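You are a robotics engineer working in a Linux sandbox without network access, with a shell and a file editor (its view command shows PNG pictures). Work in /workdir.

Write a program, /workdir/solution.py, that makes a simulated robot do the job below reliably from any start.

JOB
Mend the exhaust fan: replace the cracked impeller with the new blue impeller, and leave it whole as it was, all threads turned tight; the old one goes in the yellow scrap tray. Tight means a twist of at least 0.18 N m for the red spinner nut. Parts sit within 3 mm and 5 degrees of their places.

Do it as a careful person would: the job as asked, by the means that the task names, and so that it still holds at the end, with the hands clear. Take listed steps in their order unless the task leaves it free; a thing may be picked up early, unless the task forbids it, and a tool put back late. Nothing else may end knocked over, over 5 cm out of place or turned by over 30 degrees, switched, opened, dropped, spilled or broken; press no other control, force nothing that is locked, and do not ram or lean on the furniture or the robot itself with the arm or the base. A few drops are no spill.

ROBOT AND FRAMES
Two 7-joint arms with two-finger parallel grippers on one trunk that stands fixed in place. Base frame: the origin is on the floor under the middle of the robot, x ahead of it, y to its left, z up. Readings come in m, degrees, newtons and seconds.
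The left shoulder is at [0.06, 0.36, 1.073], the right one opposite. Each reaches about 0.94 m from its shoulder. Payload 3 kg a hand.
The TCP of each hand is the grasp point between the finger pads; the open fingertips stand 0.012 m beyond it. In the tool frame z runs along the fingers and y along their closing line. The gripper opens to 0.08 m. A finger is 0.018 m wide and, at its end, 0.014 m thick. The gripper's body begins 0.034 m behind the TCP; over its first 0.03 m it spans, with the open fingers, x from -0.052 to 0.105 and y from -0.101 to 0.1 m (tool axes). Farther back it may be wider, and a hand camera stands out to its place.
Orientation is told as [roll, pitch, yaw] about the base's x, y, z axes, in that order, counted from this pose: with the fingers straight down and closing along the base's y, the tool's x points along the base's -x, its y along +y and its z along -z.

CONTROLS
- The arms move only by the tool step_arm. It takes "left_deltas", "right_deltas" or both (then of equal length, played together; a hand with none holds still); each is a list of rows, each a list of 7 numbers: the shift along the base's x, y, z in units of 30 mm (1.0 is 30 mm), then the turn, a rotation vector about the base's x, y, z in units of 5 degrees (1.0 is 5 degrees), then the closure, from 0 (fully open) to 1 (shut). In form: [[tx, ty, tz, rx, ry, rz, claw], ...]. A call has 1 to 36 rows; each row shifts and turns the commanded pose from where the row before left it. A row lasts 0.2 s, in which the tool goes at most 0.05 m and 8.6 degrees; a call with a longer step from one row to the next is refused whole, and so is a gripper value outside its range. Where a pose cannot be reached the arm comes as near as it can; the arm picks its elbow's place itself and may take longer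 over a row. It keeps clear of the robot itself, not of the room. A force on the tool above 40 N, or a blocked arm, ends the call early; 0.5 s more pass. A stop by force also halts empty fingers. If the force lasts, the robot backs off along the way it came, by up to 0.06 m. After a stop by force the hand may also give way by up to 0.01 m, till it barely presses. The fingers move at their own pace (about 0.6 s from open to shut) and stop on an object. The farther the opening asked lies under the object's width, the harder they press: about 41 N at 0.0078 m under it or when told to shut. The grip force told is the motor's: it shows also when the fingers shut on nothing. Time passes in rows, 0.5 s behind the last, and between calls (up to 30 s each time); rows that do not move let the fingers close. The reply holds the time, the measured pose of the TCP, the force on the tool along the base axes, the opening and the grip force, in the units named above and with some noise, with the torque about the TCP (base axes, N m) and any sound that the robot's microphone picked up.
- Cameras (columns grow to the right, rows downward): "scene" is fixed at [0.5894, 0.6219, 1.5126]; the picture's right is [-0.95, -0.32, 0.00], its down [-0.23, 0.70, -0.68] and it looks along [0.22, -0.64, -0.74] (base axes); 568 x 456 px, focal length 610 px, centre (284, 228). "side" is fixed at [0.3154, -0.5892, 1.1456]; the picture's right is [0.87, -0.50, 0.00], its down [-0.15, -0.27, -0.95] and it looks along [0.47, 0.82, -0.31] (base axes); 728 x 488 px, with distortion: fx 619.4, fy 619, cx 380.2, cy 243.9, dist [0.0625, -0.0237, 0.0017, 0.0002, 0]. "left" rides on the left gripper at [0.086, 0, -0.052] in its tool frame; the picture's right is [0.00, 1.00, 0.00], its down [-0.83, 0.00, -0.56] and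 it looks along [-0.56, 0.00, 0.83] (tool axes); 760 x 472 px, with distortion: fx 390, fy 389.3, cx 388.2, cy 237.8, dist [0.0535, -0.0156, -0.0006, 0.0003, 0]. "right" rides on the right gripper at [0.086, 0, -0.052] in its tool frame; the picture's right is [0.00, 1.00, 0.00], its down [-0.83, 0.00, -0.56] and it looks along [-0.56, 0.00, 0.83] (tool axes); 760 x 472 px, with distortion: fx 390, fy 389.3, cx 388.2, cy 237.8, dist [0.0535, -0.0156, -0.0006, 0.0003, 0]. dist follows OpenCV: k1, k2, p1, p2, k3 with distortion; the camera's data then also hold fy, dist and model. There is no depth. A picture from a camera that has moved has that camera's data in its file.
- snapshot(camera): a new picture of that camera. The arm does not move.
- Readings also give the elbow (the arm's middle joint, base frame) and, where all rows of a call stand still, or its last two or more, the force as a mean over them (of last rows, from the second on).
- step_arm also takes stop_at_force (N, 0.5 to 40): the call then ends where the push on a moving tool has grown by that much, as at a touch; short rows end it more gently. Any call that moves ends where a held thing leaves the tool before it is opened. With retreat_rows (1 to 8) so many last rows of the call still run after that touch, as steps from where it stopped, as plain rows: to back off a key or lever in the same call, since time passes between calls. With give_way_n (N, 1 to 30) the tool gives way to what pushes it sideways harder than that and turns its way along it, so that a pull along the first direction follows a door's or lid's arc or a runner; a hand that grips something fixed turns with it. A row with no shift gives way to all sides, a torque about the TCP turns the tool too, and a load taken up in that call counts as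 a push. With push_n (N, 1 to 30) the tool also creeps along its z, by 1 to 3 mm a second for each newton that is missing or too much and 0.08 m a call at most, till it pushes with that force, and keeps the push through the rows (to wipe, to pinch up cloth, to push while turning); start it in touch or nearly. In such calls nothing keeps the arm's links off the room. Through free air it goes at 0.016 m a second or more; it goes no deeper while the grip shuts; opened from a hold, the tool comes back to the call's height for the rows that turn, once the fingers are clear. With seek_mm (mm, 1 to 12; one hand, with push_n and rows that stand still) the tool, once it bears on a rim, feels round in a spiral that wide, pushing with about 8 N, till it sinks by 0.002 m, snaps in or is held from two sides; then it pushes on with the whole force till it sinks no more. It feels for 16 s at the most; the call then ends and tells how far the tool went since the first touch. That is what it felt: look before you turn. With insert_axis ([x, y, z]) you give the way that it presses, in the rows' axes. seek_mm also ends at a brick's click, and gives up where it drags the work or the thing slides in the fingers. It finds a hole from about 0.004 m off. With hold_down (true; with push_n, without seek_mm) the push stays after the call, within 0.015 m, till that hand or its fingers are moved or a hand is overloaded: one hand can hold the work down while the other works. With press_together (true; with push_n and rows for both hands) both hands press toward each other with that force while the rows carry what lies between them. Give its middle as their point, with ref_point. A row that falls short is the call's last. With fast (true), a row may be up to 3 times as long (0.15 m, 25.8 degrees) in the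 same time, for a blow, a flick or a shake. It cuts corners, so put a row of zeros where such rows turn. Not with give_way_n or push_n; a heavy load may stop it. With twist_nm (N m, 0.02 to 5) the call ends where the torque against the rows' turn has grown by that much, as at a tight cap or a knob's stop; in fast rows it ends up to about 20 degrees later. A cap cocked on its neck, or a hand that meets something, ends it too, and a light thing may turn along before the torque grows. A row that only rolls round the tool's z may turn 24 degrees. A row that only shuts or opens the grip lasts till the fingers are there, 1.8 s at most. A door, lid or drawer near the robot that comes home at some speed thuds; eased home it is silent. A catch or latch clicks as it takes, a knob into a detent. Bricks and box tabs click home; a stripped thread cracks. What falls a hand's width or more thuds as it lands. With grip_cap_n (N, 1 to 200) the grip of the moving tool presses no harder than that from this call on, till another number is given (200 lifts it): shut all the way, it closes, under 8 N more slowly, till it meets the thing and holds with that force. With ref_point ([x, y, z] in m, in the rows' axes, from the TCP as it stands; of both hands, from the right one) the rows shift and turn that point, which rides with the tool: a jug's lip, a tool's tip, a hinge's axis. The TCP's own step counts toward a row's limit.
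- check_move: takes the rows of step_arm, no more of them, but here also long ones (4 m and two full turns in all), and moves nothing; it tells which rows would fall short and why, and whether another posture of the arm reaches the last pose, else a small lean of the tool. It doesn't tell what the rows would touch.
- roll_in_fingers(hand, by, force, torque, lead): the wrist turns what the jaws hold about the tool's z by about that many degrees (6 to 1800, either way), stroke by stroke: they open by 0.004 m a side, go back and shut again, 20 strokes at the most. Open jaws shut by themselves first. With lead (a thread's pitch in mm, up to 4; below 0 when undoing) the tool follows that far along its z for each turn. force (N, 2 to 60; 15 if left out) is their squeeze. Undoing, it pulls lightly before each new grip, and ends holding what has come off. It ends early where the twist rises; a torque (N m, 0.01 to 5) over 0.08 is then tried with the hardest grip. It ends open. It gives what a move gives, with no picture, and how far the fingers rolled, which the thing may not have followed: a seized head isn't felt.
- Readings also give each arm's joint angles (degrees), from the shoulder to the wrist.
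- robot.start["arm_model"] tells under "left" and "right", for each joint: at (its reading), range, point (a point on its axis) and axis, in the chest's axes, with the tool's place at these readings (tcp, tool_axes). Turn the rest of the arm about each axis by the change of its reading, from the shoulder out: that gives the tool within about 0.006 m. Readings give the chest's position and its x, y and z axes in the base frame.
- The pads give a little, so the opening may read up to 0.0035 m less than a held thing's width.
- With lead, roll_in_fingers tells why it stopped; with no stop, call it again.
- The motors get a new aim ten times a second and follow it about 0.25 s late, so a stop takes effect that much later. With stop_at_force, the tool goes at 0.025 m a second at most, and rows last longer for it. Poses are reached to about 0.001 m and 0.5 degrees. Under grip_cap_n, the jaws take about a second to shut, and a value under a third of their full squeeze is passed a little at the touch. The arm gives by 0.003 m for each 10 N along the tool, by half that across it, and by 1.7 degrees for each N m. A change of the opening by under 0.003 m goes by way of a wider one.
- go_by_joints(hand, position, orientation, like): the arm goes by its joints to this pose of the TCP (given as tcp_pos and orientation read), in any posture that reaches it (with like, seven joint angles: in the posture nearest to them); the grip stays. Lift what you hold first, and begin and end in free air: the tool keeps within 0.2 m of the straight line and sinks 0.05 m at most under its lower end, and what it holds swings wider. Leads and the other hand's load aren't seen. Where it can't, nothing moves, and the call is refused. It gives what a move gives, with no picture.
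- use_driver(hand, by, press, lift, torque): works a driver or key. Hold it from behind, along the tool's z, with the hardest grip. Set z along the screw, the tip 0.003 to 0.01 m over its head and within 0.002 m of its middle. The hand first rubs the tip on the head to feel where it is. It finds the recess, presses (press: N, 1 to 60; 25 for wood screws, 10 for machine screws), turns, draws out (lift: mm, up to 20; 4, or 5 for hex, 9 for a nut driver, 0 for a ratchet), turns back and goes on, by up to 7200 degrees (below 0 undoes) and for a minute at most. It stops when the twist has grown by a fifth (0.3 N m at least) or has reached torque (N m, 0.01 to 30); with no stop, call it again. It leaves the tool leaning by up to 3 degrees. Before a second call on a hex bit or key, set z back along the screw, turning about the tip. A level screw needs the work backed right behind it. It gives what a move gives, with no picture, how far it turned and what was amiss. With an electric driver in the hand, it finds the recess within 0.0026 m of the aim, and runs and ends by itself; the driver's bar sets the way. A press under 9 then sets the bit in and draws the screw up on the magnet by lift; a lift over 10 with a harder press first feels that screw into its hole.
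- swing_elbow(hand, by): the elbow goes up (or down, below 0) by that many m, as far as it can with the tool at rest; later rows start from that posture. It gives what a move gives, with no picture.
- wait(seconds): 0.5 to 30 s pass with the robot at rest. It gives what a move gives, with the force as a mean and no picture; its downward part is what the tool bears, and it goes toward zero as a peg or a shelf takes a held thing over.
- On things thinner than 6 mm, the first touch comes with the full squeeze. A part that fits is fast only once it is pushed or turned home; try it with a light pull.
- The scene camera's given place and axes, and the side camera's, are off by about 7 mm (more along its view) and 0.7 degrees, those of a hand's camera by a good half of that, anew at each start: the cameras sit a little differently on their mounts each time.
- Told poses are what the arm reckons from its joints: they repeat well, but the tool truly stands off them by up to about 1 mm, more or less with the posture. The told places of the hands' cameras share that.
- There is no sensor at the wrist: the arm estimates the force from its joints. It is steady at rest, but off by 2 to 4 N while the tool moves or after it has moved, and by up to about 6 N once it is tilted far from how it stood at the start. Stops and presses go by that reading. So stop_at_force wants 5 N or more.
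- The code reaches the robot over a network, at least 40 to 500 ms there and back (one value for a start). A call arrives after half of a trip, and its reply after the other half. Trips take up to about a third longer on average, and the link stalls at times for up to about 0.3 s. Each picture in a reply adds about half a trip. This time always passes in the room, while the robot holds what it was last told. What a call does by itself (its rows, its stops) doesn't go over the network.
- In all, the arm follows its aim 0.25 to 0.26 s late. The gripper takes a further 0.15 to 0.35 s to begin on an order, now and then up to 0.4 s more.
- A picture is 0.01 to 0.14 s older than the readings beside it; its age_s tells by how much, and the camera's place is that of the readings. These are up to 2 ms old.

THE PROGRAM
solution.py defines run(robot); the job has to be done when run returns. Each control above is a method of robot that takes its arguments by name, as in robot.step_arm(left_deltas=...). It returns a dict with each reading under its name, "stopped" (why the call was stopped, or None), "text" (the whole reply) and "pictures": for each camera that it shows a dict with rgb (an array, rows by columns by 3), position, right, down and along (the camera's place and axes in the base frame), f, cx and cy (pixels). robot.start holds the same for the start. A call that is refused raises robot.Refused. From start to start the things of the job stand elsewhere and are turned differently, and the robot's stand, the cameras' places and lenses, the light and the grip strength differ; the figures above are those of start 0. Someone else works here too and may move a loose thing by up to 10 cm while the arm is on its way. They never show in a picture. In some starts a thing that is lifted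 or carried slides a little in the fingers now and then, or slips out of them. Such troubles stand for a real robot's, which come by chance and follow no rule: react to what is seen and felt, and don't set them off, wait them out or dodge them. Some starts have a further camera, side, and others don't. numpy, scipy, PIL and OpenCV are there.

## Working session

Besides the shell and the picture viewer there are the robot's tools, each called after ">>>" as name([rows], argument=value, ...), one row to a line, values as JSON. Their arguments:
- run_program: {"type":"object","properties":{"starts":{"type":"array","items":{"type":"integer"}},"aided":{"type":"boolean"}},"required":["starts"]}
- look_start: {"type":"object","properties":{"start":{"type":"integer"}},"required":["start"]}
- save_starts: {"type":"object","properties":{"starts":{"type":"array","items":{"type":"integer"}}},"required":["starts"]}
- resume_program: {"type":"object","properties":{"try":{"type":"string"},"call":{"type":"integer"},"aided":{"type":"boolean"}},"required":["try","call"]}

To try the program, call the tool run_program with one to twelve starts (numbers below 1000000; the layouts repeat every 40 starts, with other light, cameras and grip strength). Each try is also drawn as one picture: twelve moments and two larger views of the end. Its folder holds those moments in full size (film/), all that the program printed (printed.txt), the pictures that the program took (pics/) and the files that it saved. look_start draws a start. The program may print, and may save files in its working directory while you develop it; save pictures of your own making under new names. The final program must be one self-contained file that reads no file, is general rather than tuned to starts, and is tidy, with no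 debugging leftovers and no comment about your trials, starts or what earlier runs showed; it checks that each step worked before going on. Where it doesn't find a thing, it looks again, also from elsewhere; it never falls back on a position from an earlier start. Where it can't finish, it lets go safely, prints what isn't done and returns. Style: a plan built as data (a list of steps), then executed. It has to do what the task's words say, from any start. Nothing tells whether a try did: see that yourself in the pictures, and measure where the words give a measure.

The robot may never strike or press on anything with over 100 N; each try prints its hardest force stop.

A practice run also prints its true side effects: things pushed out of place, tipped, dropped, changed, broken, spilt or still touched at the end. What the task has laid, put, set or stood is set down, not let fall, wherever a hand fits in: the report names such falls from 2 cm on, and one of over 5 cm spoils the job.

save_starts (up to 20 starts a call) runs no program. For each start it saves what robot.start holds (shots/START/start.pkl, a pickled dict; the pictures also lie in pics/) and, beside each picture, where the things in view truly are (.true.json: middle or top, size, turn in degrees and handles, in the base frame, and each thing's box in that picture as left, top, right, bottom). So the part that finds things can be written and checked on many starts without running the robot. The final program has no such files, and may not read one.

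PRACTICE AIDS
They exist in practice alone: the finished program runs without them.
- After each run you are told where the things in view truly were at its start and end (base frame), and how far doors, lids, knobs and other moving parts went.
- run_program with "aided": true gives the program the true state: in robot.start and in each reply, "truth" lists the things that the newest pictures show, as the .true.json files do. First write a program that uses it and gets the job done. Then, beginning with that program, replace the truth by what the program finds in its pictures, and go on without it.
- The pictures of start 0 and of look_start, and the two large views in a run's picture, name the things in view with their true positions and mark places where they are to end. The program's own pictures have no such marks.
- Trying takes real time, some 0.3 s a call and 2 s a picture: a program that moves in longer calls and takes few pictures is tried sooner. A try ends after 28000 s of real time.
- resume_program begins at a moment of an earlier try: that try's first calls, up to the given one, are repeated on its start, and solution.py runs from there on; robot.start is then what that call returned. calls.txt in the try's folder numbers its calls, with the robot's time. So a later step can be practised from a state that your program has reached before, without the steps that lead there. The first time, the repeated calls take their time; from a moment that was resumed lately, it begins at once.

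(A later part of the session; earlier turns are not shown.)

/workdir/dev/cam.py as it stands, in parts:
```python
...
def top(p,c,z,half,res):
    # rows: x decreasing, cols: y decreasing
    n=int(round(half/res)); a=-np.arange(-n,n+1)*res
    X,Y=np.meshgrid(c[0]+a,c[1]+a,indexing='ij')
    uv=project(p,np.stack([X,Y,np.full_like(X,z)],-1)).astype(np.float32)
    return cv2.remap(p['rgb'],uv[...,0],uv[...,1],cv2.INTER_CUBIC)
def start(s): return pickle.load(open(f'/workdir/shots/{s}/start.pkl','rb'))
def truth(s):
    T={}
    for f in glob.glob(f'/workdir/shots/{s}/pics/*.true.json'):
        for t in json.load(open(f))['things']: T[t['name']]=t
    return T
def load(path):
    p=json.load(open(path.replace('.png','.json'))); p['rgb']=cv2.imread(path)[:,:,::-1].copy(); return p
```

```bash
cd /workdir; ls; ls dev runs; cat dev/base.py; cat dev/cam.py; cat dev/m.py
```

```text
dev
m_left_a.png
m_scene_a.png
m_side.png
mont.py
pics
runs
shots
solution.py
start0
tab.py
z1.png
dev:
base.py
cam.py
e1.py
e2.py
e3.py
m.py

runs:
003_start3
004_start3
005_start3
006_start3
007_start3
008_start3
009_start3
010_start3
011_start3
012_start3
013_start3
014_start0
014_start1
014_start10
014_start11
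014_start2
014_start3
014_start4
014_start5
014_start6
014_start7
014_start8
014_start9
015_start3
import numpy as np, cv2, pickle
from scipy.spatial.transform import Rotation as Rot
DOWN=np.diag([-1.,1.,-1.])
def ax(yaw=0,pitch=0,roll=0): return Rot.from_euler('xyz',[roll,pitch,yaw],degrees=True).as_matrix()@DOWN
class B:
    def __init__(s,robot):
        s.r=robot; s.last=robot.start; s.claw={h:(0. if robot.start[h+'_finger_gap']>0.075 else 1.) for h in('left','right')}; s.n=0
    def pos(s,h): return np.array(s.last[h+'_tcp_pos'])
    def R(s,h): return Rot.from_euler('xyz',s.last[h+'_orientation'],degrees=True).as_matrix()@DOWN
    def show(s,h,tag=''):
        l=s.last
        extra=[x for x in l['text'].split('\n') if not x.startswith(('left_','right_','chest','t:','left joints','right joints','stopped in'))]
        print(tag,h,'t',l['t'],l[h+'_tcp_pos'],l[h+'_orientation'],'F',l[h+'_wrist_force'],'T',l[h+'_torque'],'gap',l[h+'_finger_gap'],l[h+'_finger_force'],'stop',(l['stopped'] or '')[:60],extra)
    def call(s,name,h,**k):
        s.last=getattr(s.r,name)(**k); s.show(h,name); return s.last
    def rows(s,h,rows,**k):
        s.last=s.r.step_arm(**{h+'_deltas':[list(map(float,r)) for r in rows]},**k); s.show(h); return s.last
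    def go(s,h,p=None,R=None,step=0.03,claw=None,tail=0,**k):
        if claw is not None: s.claw[h]=claw
        p0=s.pos(h); R0=s.R(h)
        d=np.zeros(3) if p is None else np.asarray(p)-p0
        w=np.zeros(3) if R is None else Rot.from_matrix(R@R0.T).as_rotvec(degrees=True)
        n=int(max(1,np.ceil(np.linalg.norm(d)/step),np.ceil(np.linalg.norm(w)/8)))
        rows=[[*(d/n/.03),*(w/n/5),s.claw[h]]]*n+[[0]*6+[s.claw[h]]]*tail
        for i in range(0,len(rows),36):
            s.rows(h,rows[i:i+36],**k)
            if s.last['stopped']: break
        return s.last
    def by(s,h,d,**k): return s.go(h,s.pos(h)+np.asarray(d),**k)
    def grip(s,h,c,**k):
        s.claw[h]=c; return s.rows(h,[[0]*6+[c]],**k)
    def snap(s,c,name=None):
        r=s.r.snapshot(camera=c); s.n+=1
        name=name or f'p{s.n}'
        pickle.dump(r,open(f'{name}.pkl','wb'))
        return r
    def T(s,r=None):
        return {t['name']:t for t in (r or s.last)['truth']}
def tr(b,cam='right',name=None):
    r=b.snap(cam,name)
    for t in r['truth']:
        if any(k in t['name'] for k in('nut','impeller','grille')): print('   ',t['name'],t['centre'],t['yaw'],t['tilt'],t['foot_top_z'])
    return r
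def tn(b,key='nut',cam='right'):
    r=b.snap(cam); print('     ',[(t['centre'],t['yaw'],t['tilt'],t['foot_top_z']) for t in r['truth'] if key in t['name']])
import numpy as np, cv2, pickle, json, glob
def camR(p):
    R=np.array([p['right'],p['down'],p['along']],float)
    u,_,vt=np.linalg.svd(R); return u@vt
def project(p,P):
    P=np.asarray(P,float); R=camR(p)
    q=(P-np.asarray(p['position']))@R.T
    x=q[...,0]/q[...,2]; y=q[...,1]/q[...,2]
    d=p.get('dist')
    if d is not None:
        k1,k2,p1,p2,k3=d; r2=x*x+y*y; s=1+k1*r2+k2*r2**2+k3*r2**3
        x,y=x*s+2*p1*x*y+p2*(r2+2*x*x), y*s+p1*(r2+2*y*y)+2*p2*x*y
    return np.stack([p['cx']+p['f']*x,p['cy']+p.get('fy',p['f'])*y],-1)
def rays(p,uv):
    uv=np.asarray(uv,float).reshape(-1,1,2)
    K=np.array([[p['f'],0,p['cx']],[0,p.get('fy',p['f']),p['cy']],[0,0,1]])
    n=cv2.undistortPoints(uv,K,np.array(p.get('dist',[0]*5),float)).reshape(-1,2)
    return np.c_[n,np.ones(len(n))]@camR(p)
def hit(p,uv,z):
    r=rays(p,uv); c=np.asarray(p['position']); return c+r*((z-c[2])/r[:,2:3])
def top(p,c,z,half,res):
    # rows: x decreasing, cols: y decreasing
    n=int(round(half/res)); a=-np.arange(-n,n+1)*res
    X,Y=np.meshgrid(c[0]+a,c[1]+a,indexing='ij')
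    uv=project(p,np.stack([X,Y,np.full_like(X,z)],-1)).astype(np.float32)
    return cv2.remap(p['rgb'],uv[...,0],uv[...,1],cv2.INTER_CUBIC)
def start(s): return pickle.load(open(f'/workdir/shots/{s}/start.pkl','rb'))
def truth(s):
    T={}
    for f in glob.glob(f'/workdir/shots/{s}/pics/*.true.json'):
        for t in json.load(open(f))['things']: T[t['name']]=t
    return T
def load(path):
    p=json.load(open(path.replace('.png','.json'))); p['rgb']=cv2.imread(path)[:,:,::-1].copy(); return p
import sys,cv2,numpy as np
# usage: m.py out cols scale files...
out,cols,k=sys.argv[1],int(sys.argv[2]),float(sys.argv[3])
ims=[]
for f in sys.argv[4:]:
    im=cv2.imread(f); im=cv2.resize(im,None,fx=k,fy=k,interpolation=cv2.INTER_AREA if k<1 else cv2.INTER_CUBIC)
    cv2.putText(im,f.split('/')[-1][:-4],(4,16),0,.5,(0,255,255),1); ims.append(im)
H=max(i.shape[0] for i in ims); W=max(i.shape[1] for i in ims)
rows=(len(ims)+cols-1)//cols
c=np.zeros((rows*H,cols*W,3),np.uint8)
for n,i in enumerate(ims): c[n//cols*H:n//cols*H+i.shape[0],n%cols*W:n%cols*W+i.shape[1]]=i
cv2.imwrite(out,c)
```

View /workdir/start0/pics/000_scene.png

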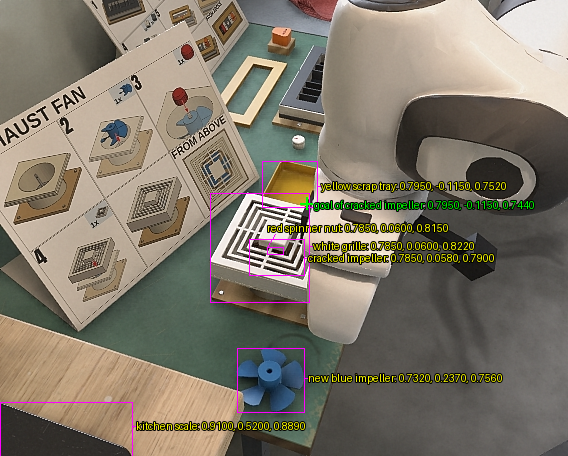

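View /workdir/start0/pics/000_side.png

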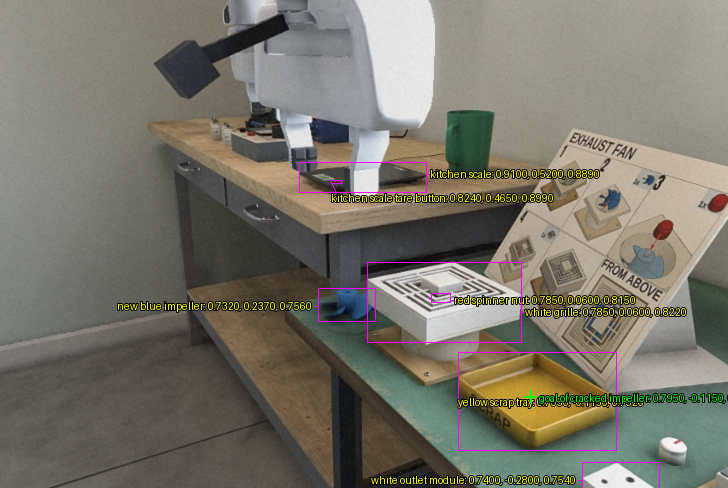

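```bash
cd /workdir; ls runs/015_start3 runs/015_start3/pics runs/014_start0 runs/014_start0/pics; python dev/m.py pics/mb.png 2 0.8 runs/015_start3/pics/*left*.png; cat dev/e1.py | head -60
```

```text
runs/014_start0:
L0.pkl
L1.pkl
L2.pkl
Ls.pkl
R0.pkl
R1.pkl
R2.pkl
Rs.pkl
T.json
calls.txt
film
film.png
pics
printed.txt
solution.py

runs/014_start0/pics:
000_left.json
000_left.png
000_right.json
000_right.png
000_scene.json
000_scene.png
000_side.json
000_side.png
003_left.json
003_left.png
006_left.json
006_left.png
008_left.json
008_left.png
011_left.json
011_left.png
015_right.json
015_right.png
017_right.json
017_right.png
020_right.json
020_right.png
022_right.json
022_right.png

runs/015_start3:
bench.pkl
calls.txt
film
film.png
pics
printed.txt
solution.py
under.pkl

runs/015_start3/pics:
000_left.json
000_left.png
000_right.json
000_right.png
000_scene.json
000_scene.png
000_side.json
000_side.png
080_left.json
080_left.png
083_left.json
083_left.png
def run(robot):
    b=B(robot); print(type(robot.start['truth']), str(robot.start['truth'])[:300])
    f=np.array([0.685,0.01,0]); imp=np.array([0.739,0.179,0])
    b.go('left',f+[-0.08,0.5,1.15],ax(0)); r=b.snap('left','bench'); print(r.keys(), r['text'])
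    b.go('left',f+[0.0,0.0,0.98],ax(0)); b.snap('left','g1')
    b.go('left',f+[0.06,0.0,0.93],ax(0)); b.snap('left','g2')
    b.go('left',f+[0.0,0.0,0.88],ax(0)); b.snap('left','g3')
    b.go('left',f+[0.0,0.0,0.834],ax(0),step=0.01,stop_at_force=8); b.snap('left','g4')
    b.grip('left',1); b.snap('left','g5'); b.snap('side','s1')
    for i in range(6):
        b.by('left',[0,0,0.003],step=0.001)
    b.by('left',[0,0,0.03],step=0.005); b.snap('side','s2'); b.snap('left','g6')
    b.go('left',f+[0.0,0.25,1.0],ax(0))
    b.go('right',f+[0.0,0.0,0.95],ax(0)); b.snap('right','h1')
    b.go('right',f+[0.04,0.0,0.88],ax(0)); b.snap('right','h2')
    b.go('right',f+[0.0,0.0,0.85],ax(0)); b.snap('right','h3'); b.snap('side','s3')
```

View /workdir/pics/mb.png

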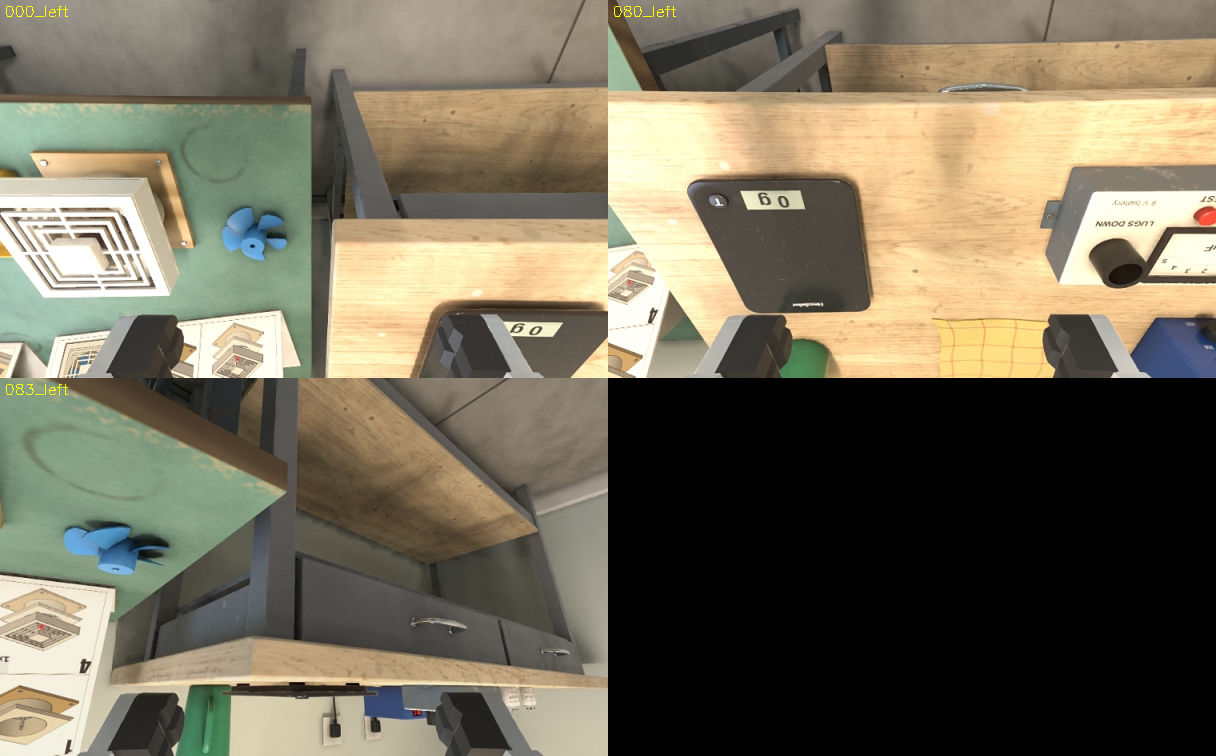

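```bash
cd /workdir; cat > /tmp/a.py <<'E'
import sys; sys.path.insert(0,'dev')
from cam import *
T=truth(8)
for k,t in T.items(): print(k,{a:b for a,b in t.items() if a not in('name','box')})
s=start(8); print(s.keys()); print(json.dumps(s['arm_model']['left'])[:1200])
E
python /tmp/a.py | cut -c1-330; cat tab.py | head -40
```

```text
new blue impeller {'centre': [0.851, 0.042, 0.756], 'size': [0.089, 0.093, 0.032], 'yaw': -103.0, 'tilt': 0, 'foot_top_z': [0.74, 0.772]}
red spinner nut {'centre': [0.685, -0.14, 0.815], 'size': [0.026, 0.026, 0.019], 'yaw': -90.0, 'tilt': 0, 'foot_top_z': [0.806, 0.825]}
white grille {'centre': [0.685, -0.14, 0.822], 'size': [0.15, 0.15, 0.044], 'yaw': -90.0, 'tilt': 0, 'foot_top_z': [0.8, 0.844]}
cracked impeller {'centre': [0.685, -0.142, 0.79], 'size': [0.089, 0.093, 0.032], 'yaw': -90.0, 'tilt': 0, 'foot_top_z': [0.774, 0.806]}
scrap {'top': [0.695, -0.315, 0.744], 'size': [0.124, 0.124], 'yaw': -90.0}
kitchen scale tare button {'centre': [0.724, 0.265, 0.899], 'handles': [[0.724, 0.265, 0.901]], 'moves': 'slides', 'axis': [0.0, 0.0, -1.0], 'now': -0.0, 'shut_open': [0.0, 0.002]}
white outlet module {'centre': [0.64, -0.48, 0.754], 'size': [0.044, 0.045, 0.029], 'yaw': -90.0, 'tilt': 0, 'foot_top_z': [0.74, 0.769]}
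yellow scrap tray {'centre': [0.695, -0.315, 0.752], 'size': [0.13, 0.13, 0.025], 'yaw': -90.0, 'tilt': 0, 'foot_top_z': [0.74, 0.765]}
kitchen scale {'centre': [0.81, 0.32, 0.889], 'size': [0.17, 0.22, 0.018], 'yaw': -90.0, 'tilt': 0, 'foot_top_z': [0.88, 0.898]}
white switch module {'centre': [0.64, -0.663, 0.756], 'size': [0.022, 0.045, 0.032], 'yaw': -90.0, 'tilt': 0, 'foot_top_z': [0.74, 0.772]}
speed knob {'centre': [0.75, -0.455, 0.749], 'size': [0.024, 0.024, 0.018], 'yaw': -90.0, 'tilt': 0, 'foot_top_z': [0.74, 0.757]}
black fuse module {'centre': [0.64, -0.606, 0.758], 'size': [0.022, 0.045, 0.036], 'yaw': -90.0, 'tilt': 0, 'foot_top_z': [0.74, 0.776]}
dict_keys(['stopped', 'text', 't', 'left_tcp_pos', 'left_orientation', 'left_wrist_force', 'left_torque', 'left_finger_gap', 'left_finger_force', 'left_joint angles', 'left_elbow', 'right_tcp_pos', 'right_orientation', 'right_wrist_force', 'right_torque', 'right_finger_gap', 'right_finger_force', 'right_joint angles', 'right_elb
{"at": [13.42, 4.48, 7.43, 108.2, -0.55, 67.36, 21.04], "range": [[-164.0, 164.0], [-99.0, 99.0], [-164.0, 164.0], [6.0, 174.0], [-164.0, 164.0], [-33.0, 179.0], [-209.0, 119.0]], "point": [[0.06, 0.36, 0.0], [0.06, 0.36, 0.0], [0.084, 0.3543, 0.315], [0.1609, 0.325, 0.3086], [0.5215, 0.187, 0.2369], [0.5215, 0.187, 0.2369], [0.
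import json,glob,pickle,numpy as np
names={}
for s in range(40):
    T={}
    for f in glob.glob(f'shots/{s}/pics/*.true.json'):
        for t in json.load(open(f))['things']: T[t['name']]=t
    st=pickle.load(open(f'shots/{s}/start.pkl','rb'))
    g=np.array(T['white grille']['centre'][:2])
    for n,t in T.items():
        if 'centre' in t and n!='new blue impeller': names.setdefault(n,set()).add(tuple(np.round(np.r_[np.array(t['centre'][:2])-g,t['centre'][2]],3).tolist())+tuple(t.get('size',[])))
    i=np.array(T['new blue impeller']['centre'][:2]); tr=g+[0.01,-0.175]
    d=lambda p:(round(float(np.hypot(p[0]-.06,p[1]-.36)),3),round(float(np.hypot(p[0]-.06,p[1]+.36)),3))
    L=st['pictures']['left']; R=st['pictures']['right']
    print(s,g,'imp rel',np.round(i-g,3),'fanLR',d(g),'impLR',d(i),'trayLR',d(tr),'cam',np.round(L['position']-st['left_tcp_pos'],3),np.round(L['along'],2),L['f'],L['rgb'].shape[:2],'dist' in L, R['f'])
for n,v in names.items(): print(n,v)
```

```bash
cd /workdir; cat > /tmp/a.py <<'E'
import sys; sys.path.insert(0,'dev')
from cam import *
import numpy as np
for s in range(40):
    T=truth(s); g=np.array(T['white grille']['centre'][:2]); i=np.array(T['new blue impeller']['centre'][:2])
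    st=start(s)
    d=lambda p:(round(float(np.hypot(p[0]-.06,p[1]-.36)),3),round(float(np.hypot(p[0]-.06,p[1]+.36)),3))
    print(s,g,np.round(i-g,3),d(g),d(i),'side' in st['pictures'], np.round(st['left_tcp_pos'],2),np.round(st['right_tcp_pos'],2))
# top views of cards
ims=[]
for s in range(12):
    T=truth(s); g=np.array(T['white grille']['centre'])
    r=pickle.load(open(f'runs/014_start{s}/Ls.pkl','rb'))['pictures']['left']
    im=top(r,g+[0.06,0.08,0],0.74,0.22,0.0014); cv2.putText(im,str(s),(4,16),0,.5,(255,255,0),2); ims.append(im)
cv2.imwrite('pics/a.png',np.vstack([np.hstack(ims[i:i+4]) for i in(0,4,8)])[:,:,::-1])
E
python /tmp/a.py
```

```text
0 [0.785 0.06 ] [-0.053  0.177] (0.785, 0.838) (0.683, 0.899) True [0.63 0.27 1.06] [ 0.51 -0.19  1.06]
1 [ 0.685 -0.04 ] [0.045 0.172] (0.742, 0.702) (0.708, 0.831) True [0.62 0.17 1.03] [ 0.53 -0.21  1.07]
2 [0.735 0.01 ] [0.064 0.139] (0.76, 0.77) (0.769, 0.897) True [0.58 0.22 1.02] [ 0.62 -0.2   1.08]
3 [0.685 0.01 ] [0.054 0.169] (0.716, 0.726) (0.703, 0.867) True [0.52 0.26 1.04] [ 0.53 -0.22  1.09]
4 [0.685 0.01 ] [0.097 0.161] (0.716, 0.726) (0.746, 0.896) True [0.54 0.24 1.04] [ 0.49 -0.24  1.05]
5 [0.735 0.01 ] [-0.023  0.162] (0.76, 0.77) (0.679, 0.842) True [0.6  0.22 1.05] [ 0.63 -0.24  1.08]
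6 [ 0.735 -0.14 ] [-0.035  0.134] (0.84, 0.71) (0.737, 0.731) True [0.59 0.16 1.05] [ 0.5  -0.38  1.08]
7 [0.685 0.06 ] [0.034 0.141] (0.693, 0.753) (0.678, 0.865) True [0.46 0.26 1.03] [ 0.64 -0.2   1.06]
8 [ 0.685 -0.14 ] [0.166 0.182] (0.8, 0.663) (0.853, 0.887) True [0.6  0.16 1.1 ] [ 0.52 -0.35  1.02]
9 [ 0.735 -0.04 ] [0.059 0.165] (0.785, 0.747) (0.771, 0.88) True [0.54 0.25 1.03] [ 0.61 -0.33  1.05]
10 [0.735 0.06 ] [-0.035  0.163] (0.739, 0.795) (0.654, 0.866) True [0.59 0.24 1.07] [ 0.53 -0.13  1.03]
11 [ 0.685 -0.09 ] [-0.045  0.166] (0.77, 0.681) (0.646, 0.726) True [0.48 0.18 1.12] [ 0.45 -0.29  1.04]
12 [0.735 0.01 ] [0.011 0.154] (0.76, 0.77) (0.713, 0.863) True [0.61 0.2  1.06] [ 0.6  -0.2   1.05]
13 [0.685 0.01 ] [-0.039  0.174] (0.716, 0.726) (0.612, 0.8) True [0.57 0.27 1.04] [ 0.51 -0.26  1.03]
14 [0.685 0.01 ] [-0.046  0.159] (0.716, 0.726) (0.61, 0.784) True [0.54 0.23 1.06] [ 0.63 -0.21  1.08]
15 [ 0.685 -0.04 ] [-0.037  0.124] (0.742, 0.702) (0.65, 0.737) True [0.49 0.16 1.12] [ 0.56 -0.26  1.12]
16 [0.735 0.01 ] [0.011 0.157] (0.76, 0.77) (0.713, 0.865) True [0.54 0.28 1.04] [ 0.56 -0.26  1.05]
17 [ 0.685 -0.04 ] [-0.048  0.163] (0.742, 0.702) (0.624, 0.752) True [0.5  0.17 1.11] [ 0.62 -0.3   1.05]
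18 [0.685 0.01 ] [0.064 0.175] (0.716, 0.726) (0.711, 0.878) True [0.46 0.24 1.11] [ 0.61 -0.26  1.04]
19 [0.735 0.01 ] [0.05  0.194] (0.76, 0.77) (0.742, 0.919) True [0.63 0.25 1.04] [ 0.5  -0.21  1.05]
20 [ 0.685 -0.09 ] [0.015 0.168] (0.77, 0.681) (0.699, 0.776) True [0.56 0.13 1.07] [ 0.49 -0.24  1.07]
21 [0.685 0.01 ] [-0.023  0.193] (0.716, 0.726) (0.622, 0.824) True [0.6  0.29 1.07] [ 0.53 -0.24  1.03]
22 [ 0.685 -0.14 ] [-0.024  0.159] (0.8, 0.663) (0.691, 0.711) True [0.33 0.05 1.12] [ 0.54 -0.34  1.1 ]
23 [ 0.785 -0.04 ] [-0.032  0.157] (0.828, 0.792) (0.734, 0.841) True [0.56 0.2  1.1 ] [ 0.53 -0.29  1.09]
24 [ 0.735 -0.04 ] [0.093 0.163] (0.785, 0.747) (0.804, 0.907) True [0.56 0.16 1.06] [ 0.52 -0.25  1.07]
25 [ 0.785 -0.04 ] [0.018 0.176] (0.828, 0.792) (0.776, 0.893) True [0.59 0.16 1.05] [ 0.48 -0.23  1.07]
26 [ 0.735 -0.04 ] [-0.085  0.161] (0.785, 0.747) (0.637, 0.761) True [0.55 0.14 1.13] [ 0.48 -0.28  1.12]
27 [0.785 0.06 ] [0.022 0.165] (0.785, 0.838) (0.759, 0.949) True [0.57 0.3  1.08] [ 0.54 -0.14  1.04]
28 [ 0.685 -0.14 ] [-0.036  0.165] (0.8, 0.663) (0.678, 0.704) True [0.67 0.13 1.12] [ 0.43 -0.37  1.06]
29 [0.785 0.06 ] [-0.054  0.154] (0.785, 0.838) (0.687, 0.883) True [0.57 0.35 1.09] [ 0.65 -0.18  1.12]
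30 [ 0.685 -0.04 ] [0.016 0.186] (0.742, 0.702) (0.676, 0.817) True [0.55 0.15 1.1 ] [ 0.59 -0.31  1.08]
31 [0.735 0.01 ] [-0.05   0.165] (0.76, 0.77) (0.652, 0.823) True [0.56 0.28 1.09] [ 0.63 -0.3   1.04]
32 [ 0.685 -0.04 ] [-0.024  0.149] (0.742, 0.702) (0.651, 0.762) True [0.67 0.19 1.04] [ 0.53 -0.3   1.07]
33 [0.685 0.06 ] [-0.057  0.167] (0.693, 0.753) (0.583, 0.817) True [0.54 0.23 1.12] [ 0.58 -0.15  1.12]
34 [ 0.685 -0.04 ] [0.029 0.16 ] (0.742, 0.702) (0.697, 0.811) True [0.56 0.15 1.12] [ 0.56 -0.22  1.06]
35 [ 0.735 -0.09 ] [-0.052  0.159] (0.811, 0.727) (0.688, 0.756) True [0.57 0.19 1.11] [ 0.43 -0.3   1.12]
36 [ 0.685 -0.04 ] [-0.036  0.153] (0.742, 0.702) (0.639, 0.755) True [0.58 0.16 1.04] [ 0.54 -0.28  1.06]
37 [0.685 0.01 ] [-0.028  0.158] (0.716, 0.726) (0.627, 0.797) True [0.61 0.31 1.07] [ 0.46 -0.24  1.06]
38 [ 0.685 -0.04 ] [0.126 0.127] (0.742, 0.702) (0.799, 0.874) True [0.53 0.19 1.09] [ 0.56 -0.25  1.11]
39 [ 0.735 -0.09 ] [-0.025  0.158] (0.811, 0.727) (0.713, 0.778) True [0.62 0.24 1.08] [ 0.52 -0.31  1.06]
```

View /workdir/pics/a.png

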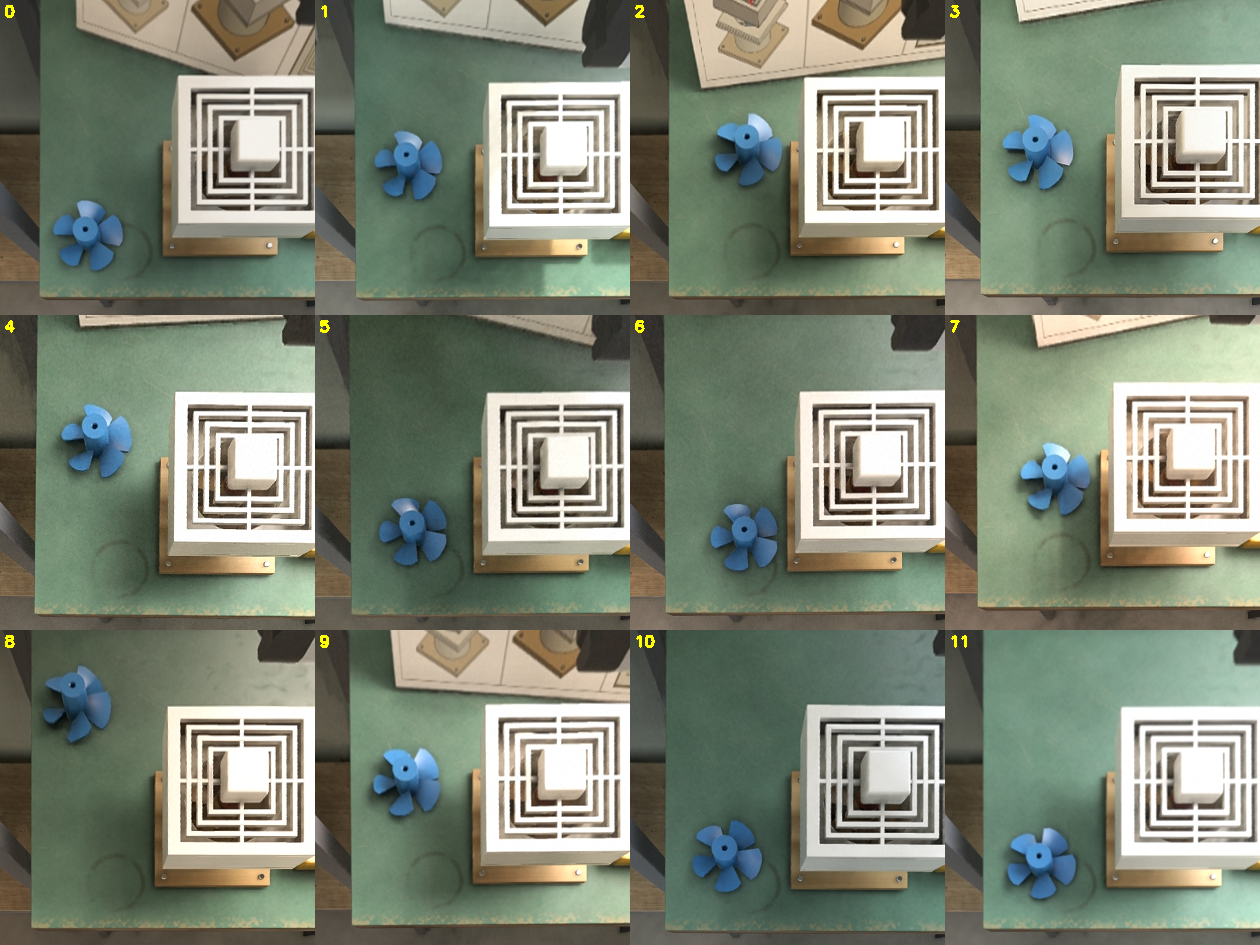

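```bash
cd /workdir; cat > /tmp/a.py <<'E'
import sys; sys.path.insert(0,'dev')
from cam import *
ims=[]
for s,n,h in((3,'L1','left'),(5,'R0','right')):
    T=truth(s); g=np.array(T['white grille']['centre'])
    r=pickle.load(open(f'runs/014_start{s}/{n}.pkl','rb'))['pictures'][h]
    print({k:v for k,v in r.items() if k!='rgb'})
    im=top(r,g,0.8325,0.09,0.0003); ims.append(im)
cv2.imwrite('pics/a.png',np.hstack(ims)[:,:,::-1])
E
python /tmp/a.py; cat runs/014_start0/solution.py | tail -32
```

```text
{'position': array([0.5404, 0.0918, 1.0238]), 'right': array([ 0.4937,  0.8697, -0.0039]), 'down': array([ 0.7223, -0.4075,  0.5587]), 'along': array([ 0.4843, -0.2787, -0.8294]), 'f': 390.0, 'cx': 388.2, 'cy': 237.8, 'fy': 389.3, 'dist': array([ 0.0535, -0.0156, -0.0006,  0.0003,  0.    ]), 'model': 'radial', 'age_s': 0.041}
{'position': array([0.5798, 0.0695, 1.0221]), 'right': array([0.3611, 0.9325, 0.0048]), 'down': array([ 0.7702, -0.3011,  0.5622]), 'along': array([ 0.5258, -0.1993, -0.827 ]), 'f': 390.0, 'cx': 388.2, 'cy': 237.8, 'fy': 389.3, 'dist': array([ 0.0535, -0.0156, -0.0006,  0.0003,  0.    ]), 'model': 'radial', 'age_s': 0.027}
        name=name or f'p{s.n}'
        pickle.dump(r,open(f'{name}.pkl','wb'))
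        return r
    def T(s,r=None):
        return {t['name']:t for t in (r or s.last)['truth']}
def tr(b,cam='right',name=None):
    r=b.snap(cam,name)
    for t in r['truth']:
        if any(k in t['name'] for k in('nut','impeller','grille')): print('   ',t['name'],t['centre'],t['yaw'],t['tilt'],t['foot_top_z'])
    return r
def tn(b,key='nut',cam='right'):
    r=b.snap(cam); print('     ',[(t['centre'],t['yaw'],t['tilt'],t['foot_top_z']) for t in r['truth'] if key in t['name']])
import json
def run(robot):
    b=B(robot); b.show=lambda *a:None
    T=b.T(robot.start); f=np.array(T['white grille']['centre']); f[2]=0
    allT=dict(T)
    def look(h,p,yaw,name):
        b.go(h,p,ax(yaw),step=0.04,tail=2)
        if b.last['stopped'] or np.linalg.norm(b.pos(h)-p)>0.004: print('!!',h,name,b.last['stopped'],b.pos(h),p)
        r=b.snap(h,name); allT.update(b.T(r))
    home={'left':np.array([0.45,0.36,1.08]),'right':np.array([0.45,-0.36,1.08])}
    b.go('right',home['right'],ax(0),step=0.04)
    look('left',f+[-0.10,0.12,1.02],0,'Ls')
    for h,sg in(('left',1),('right',-1)):
        d=f[:2]-[0.06,0.36*sg]; a0=np.degrees(np.arctan2(d[1],d[0]))
        for i,da in enumerate((50*sg,0,-50*sg)):
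            a=np.radians(a0+da)
            look(h,f+[-0.08*np.cos(a),-0.08*np.sin(a),0.97],a0+da,f'{h[0].upper()}{i}')
        if h=='right': look(h,f+[-0.10,-0.15,1.0],0,'Rs')
        b.go(h,home[h],ax(0),step=0.04)
    json.dump(allT,open('T.json','w'))
```

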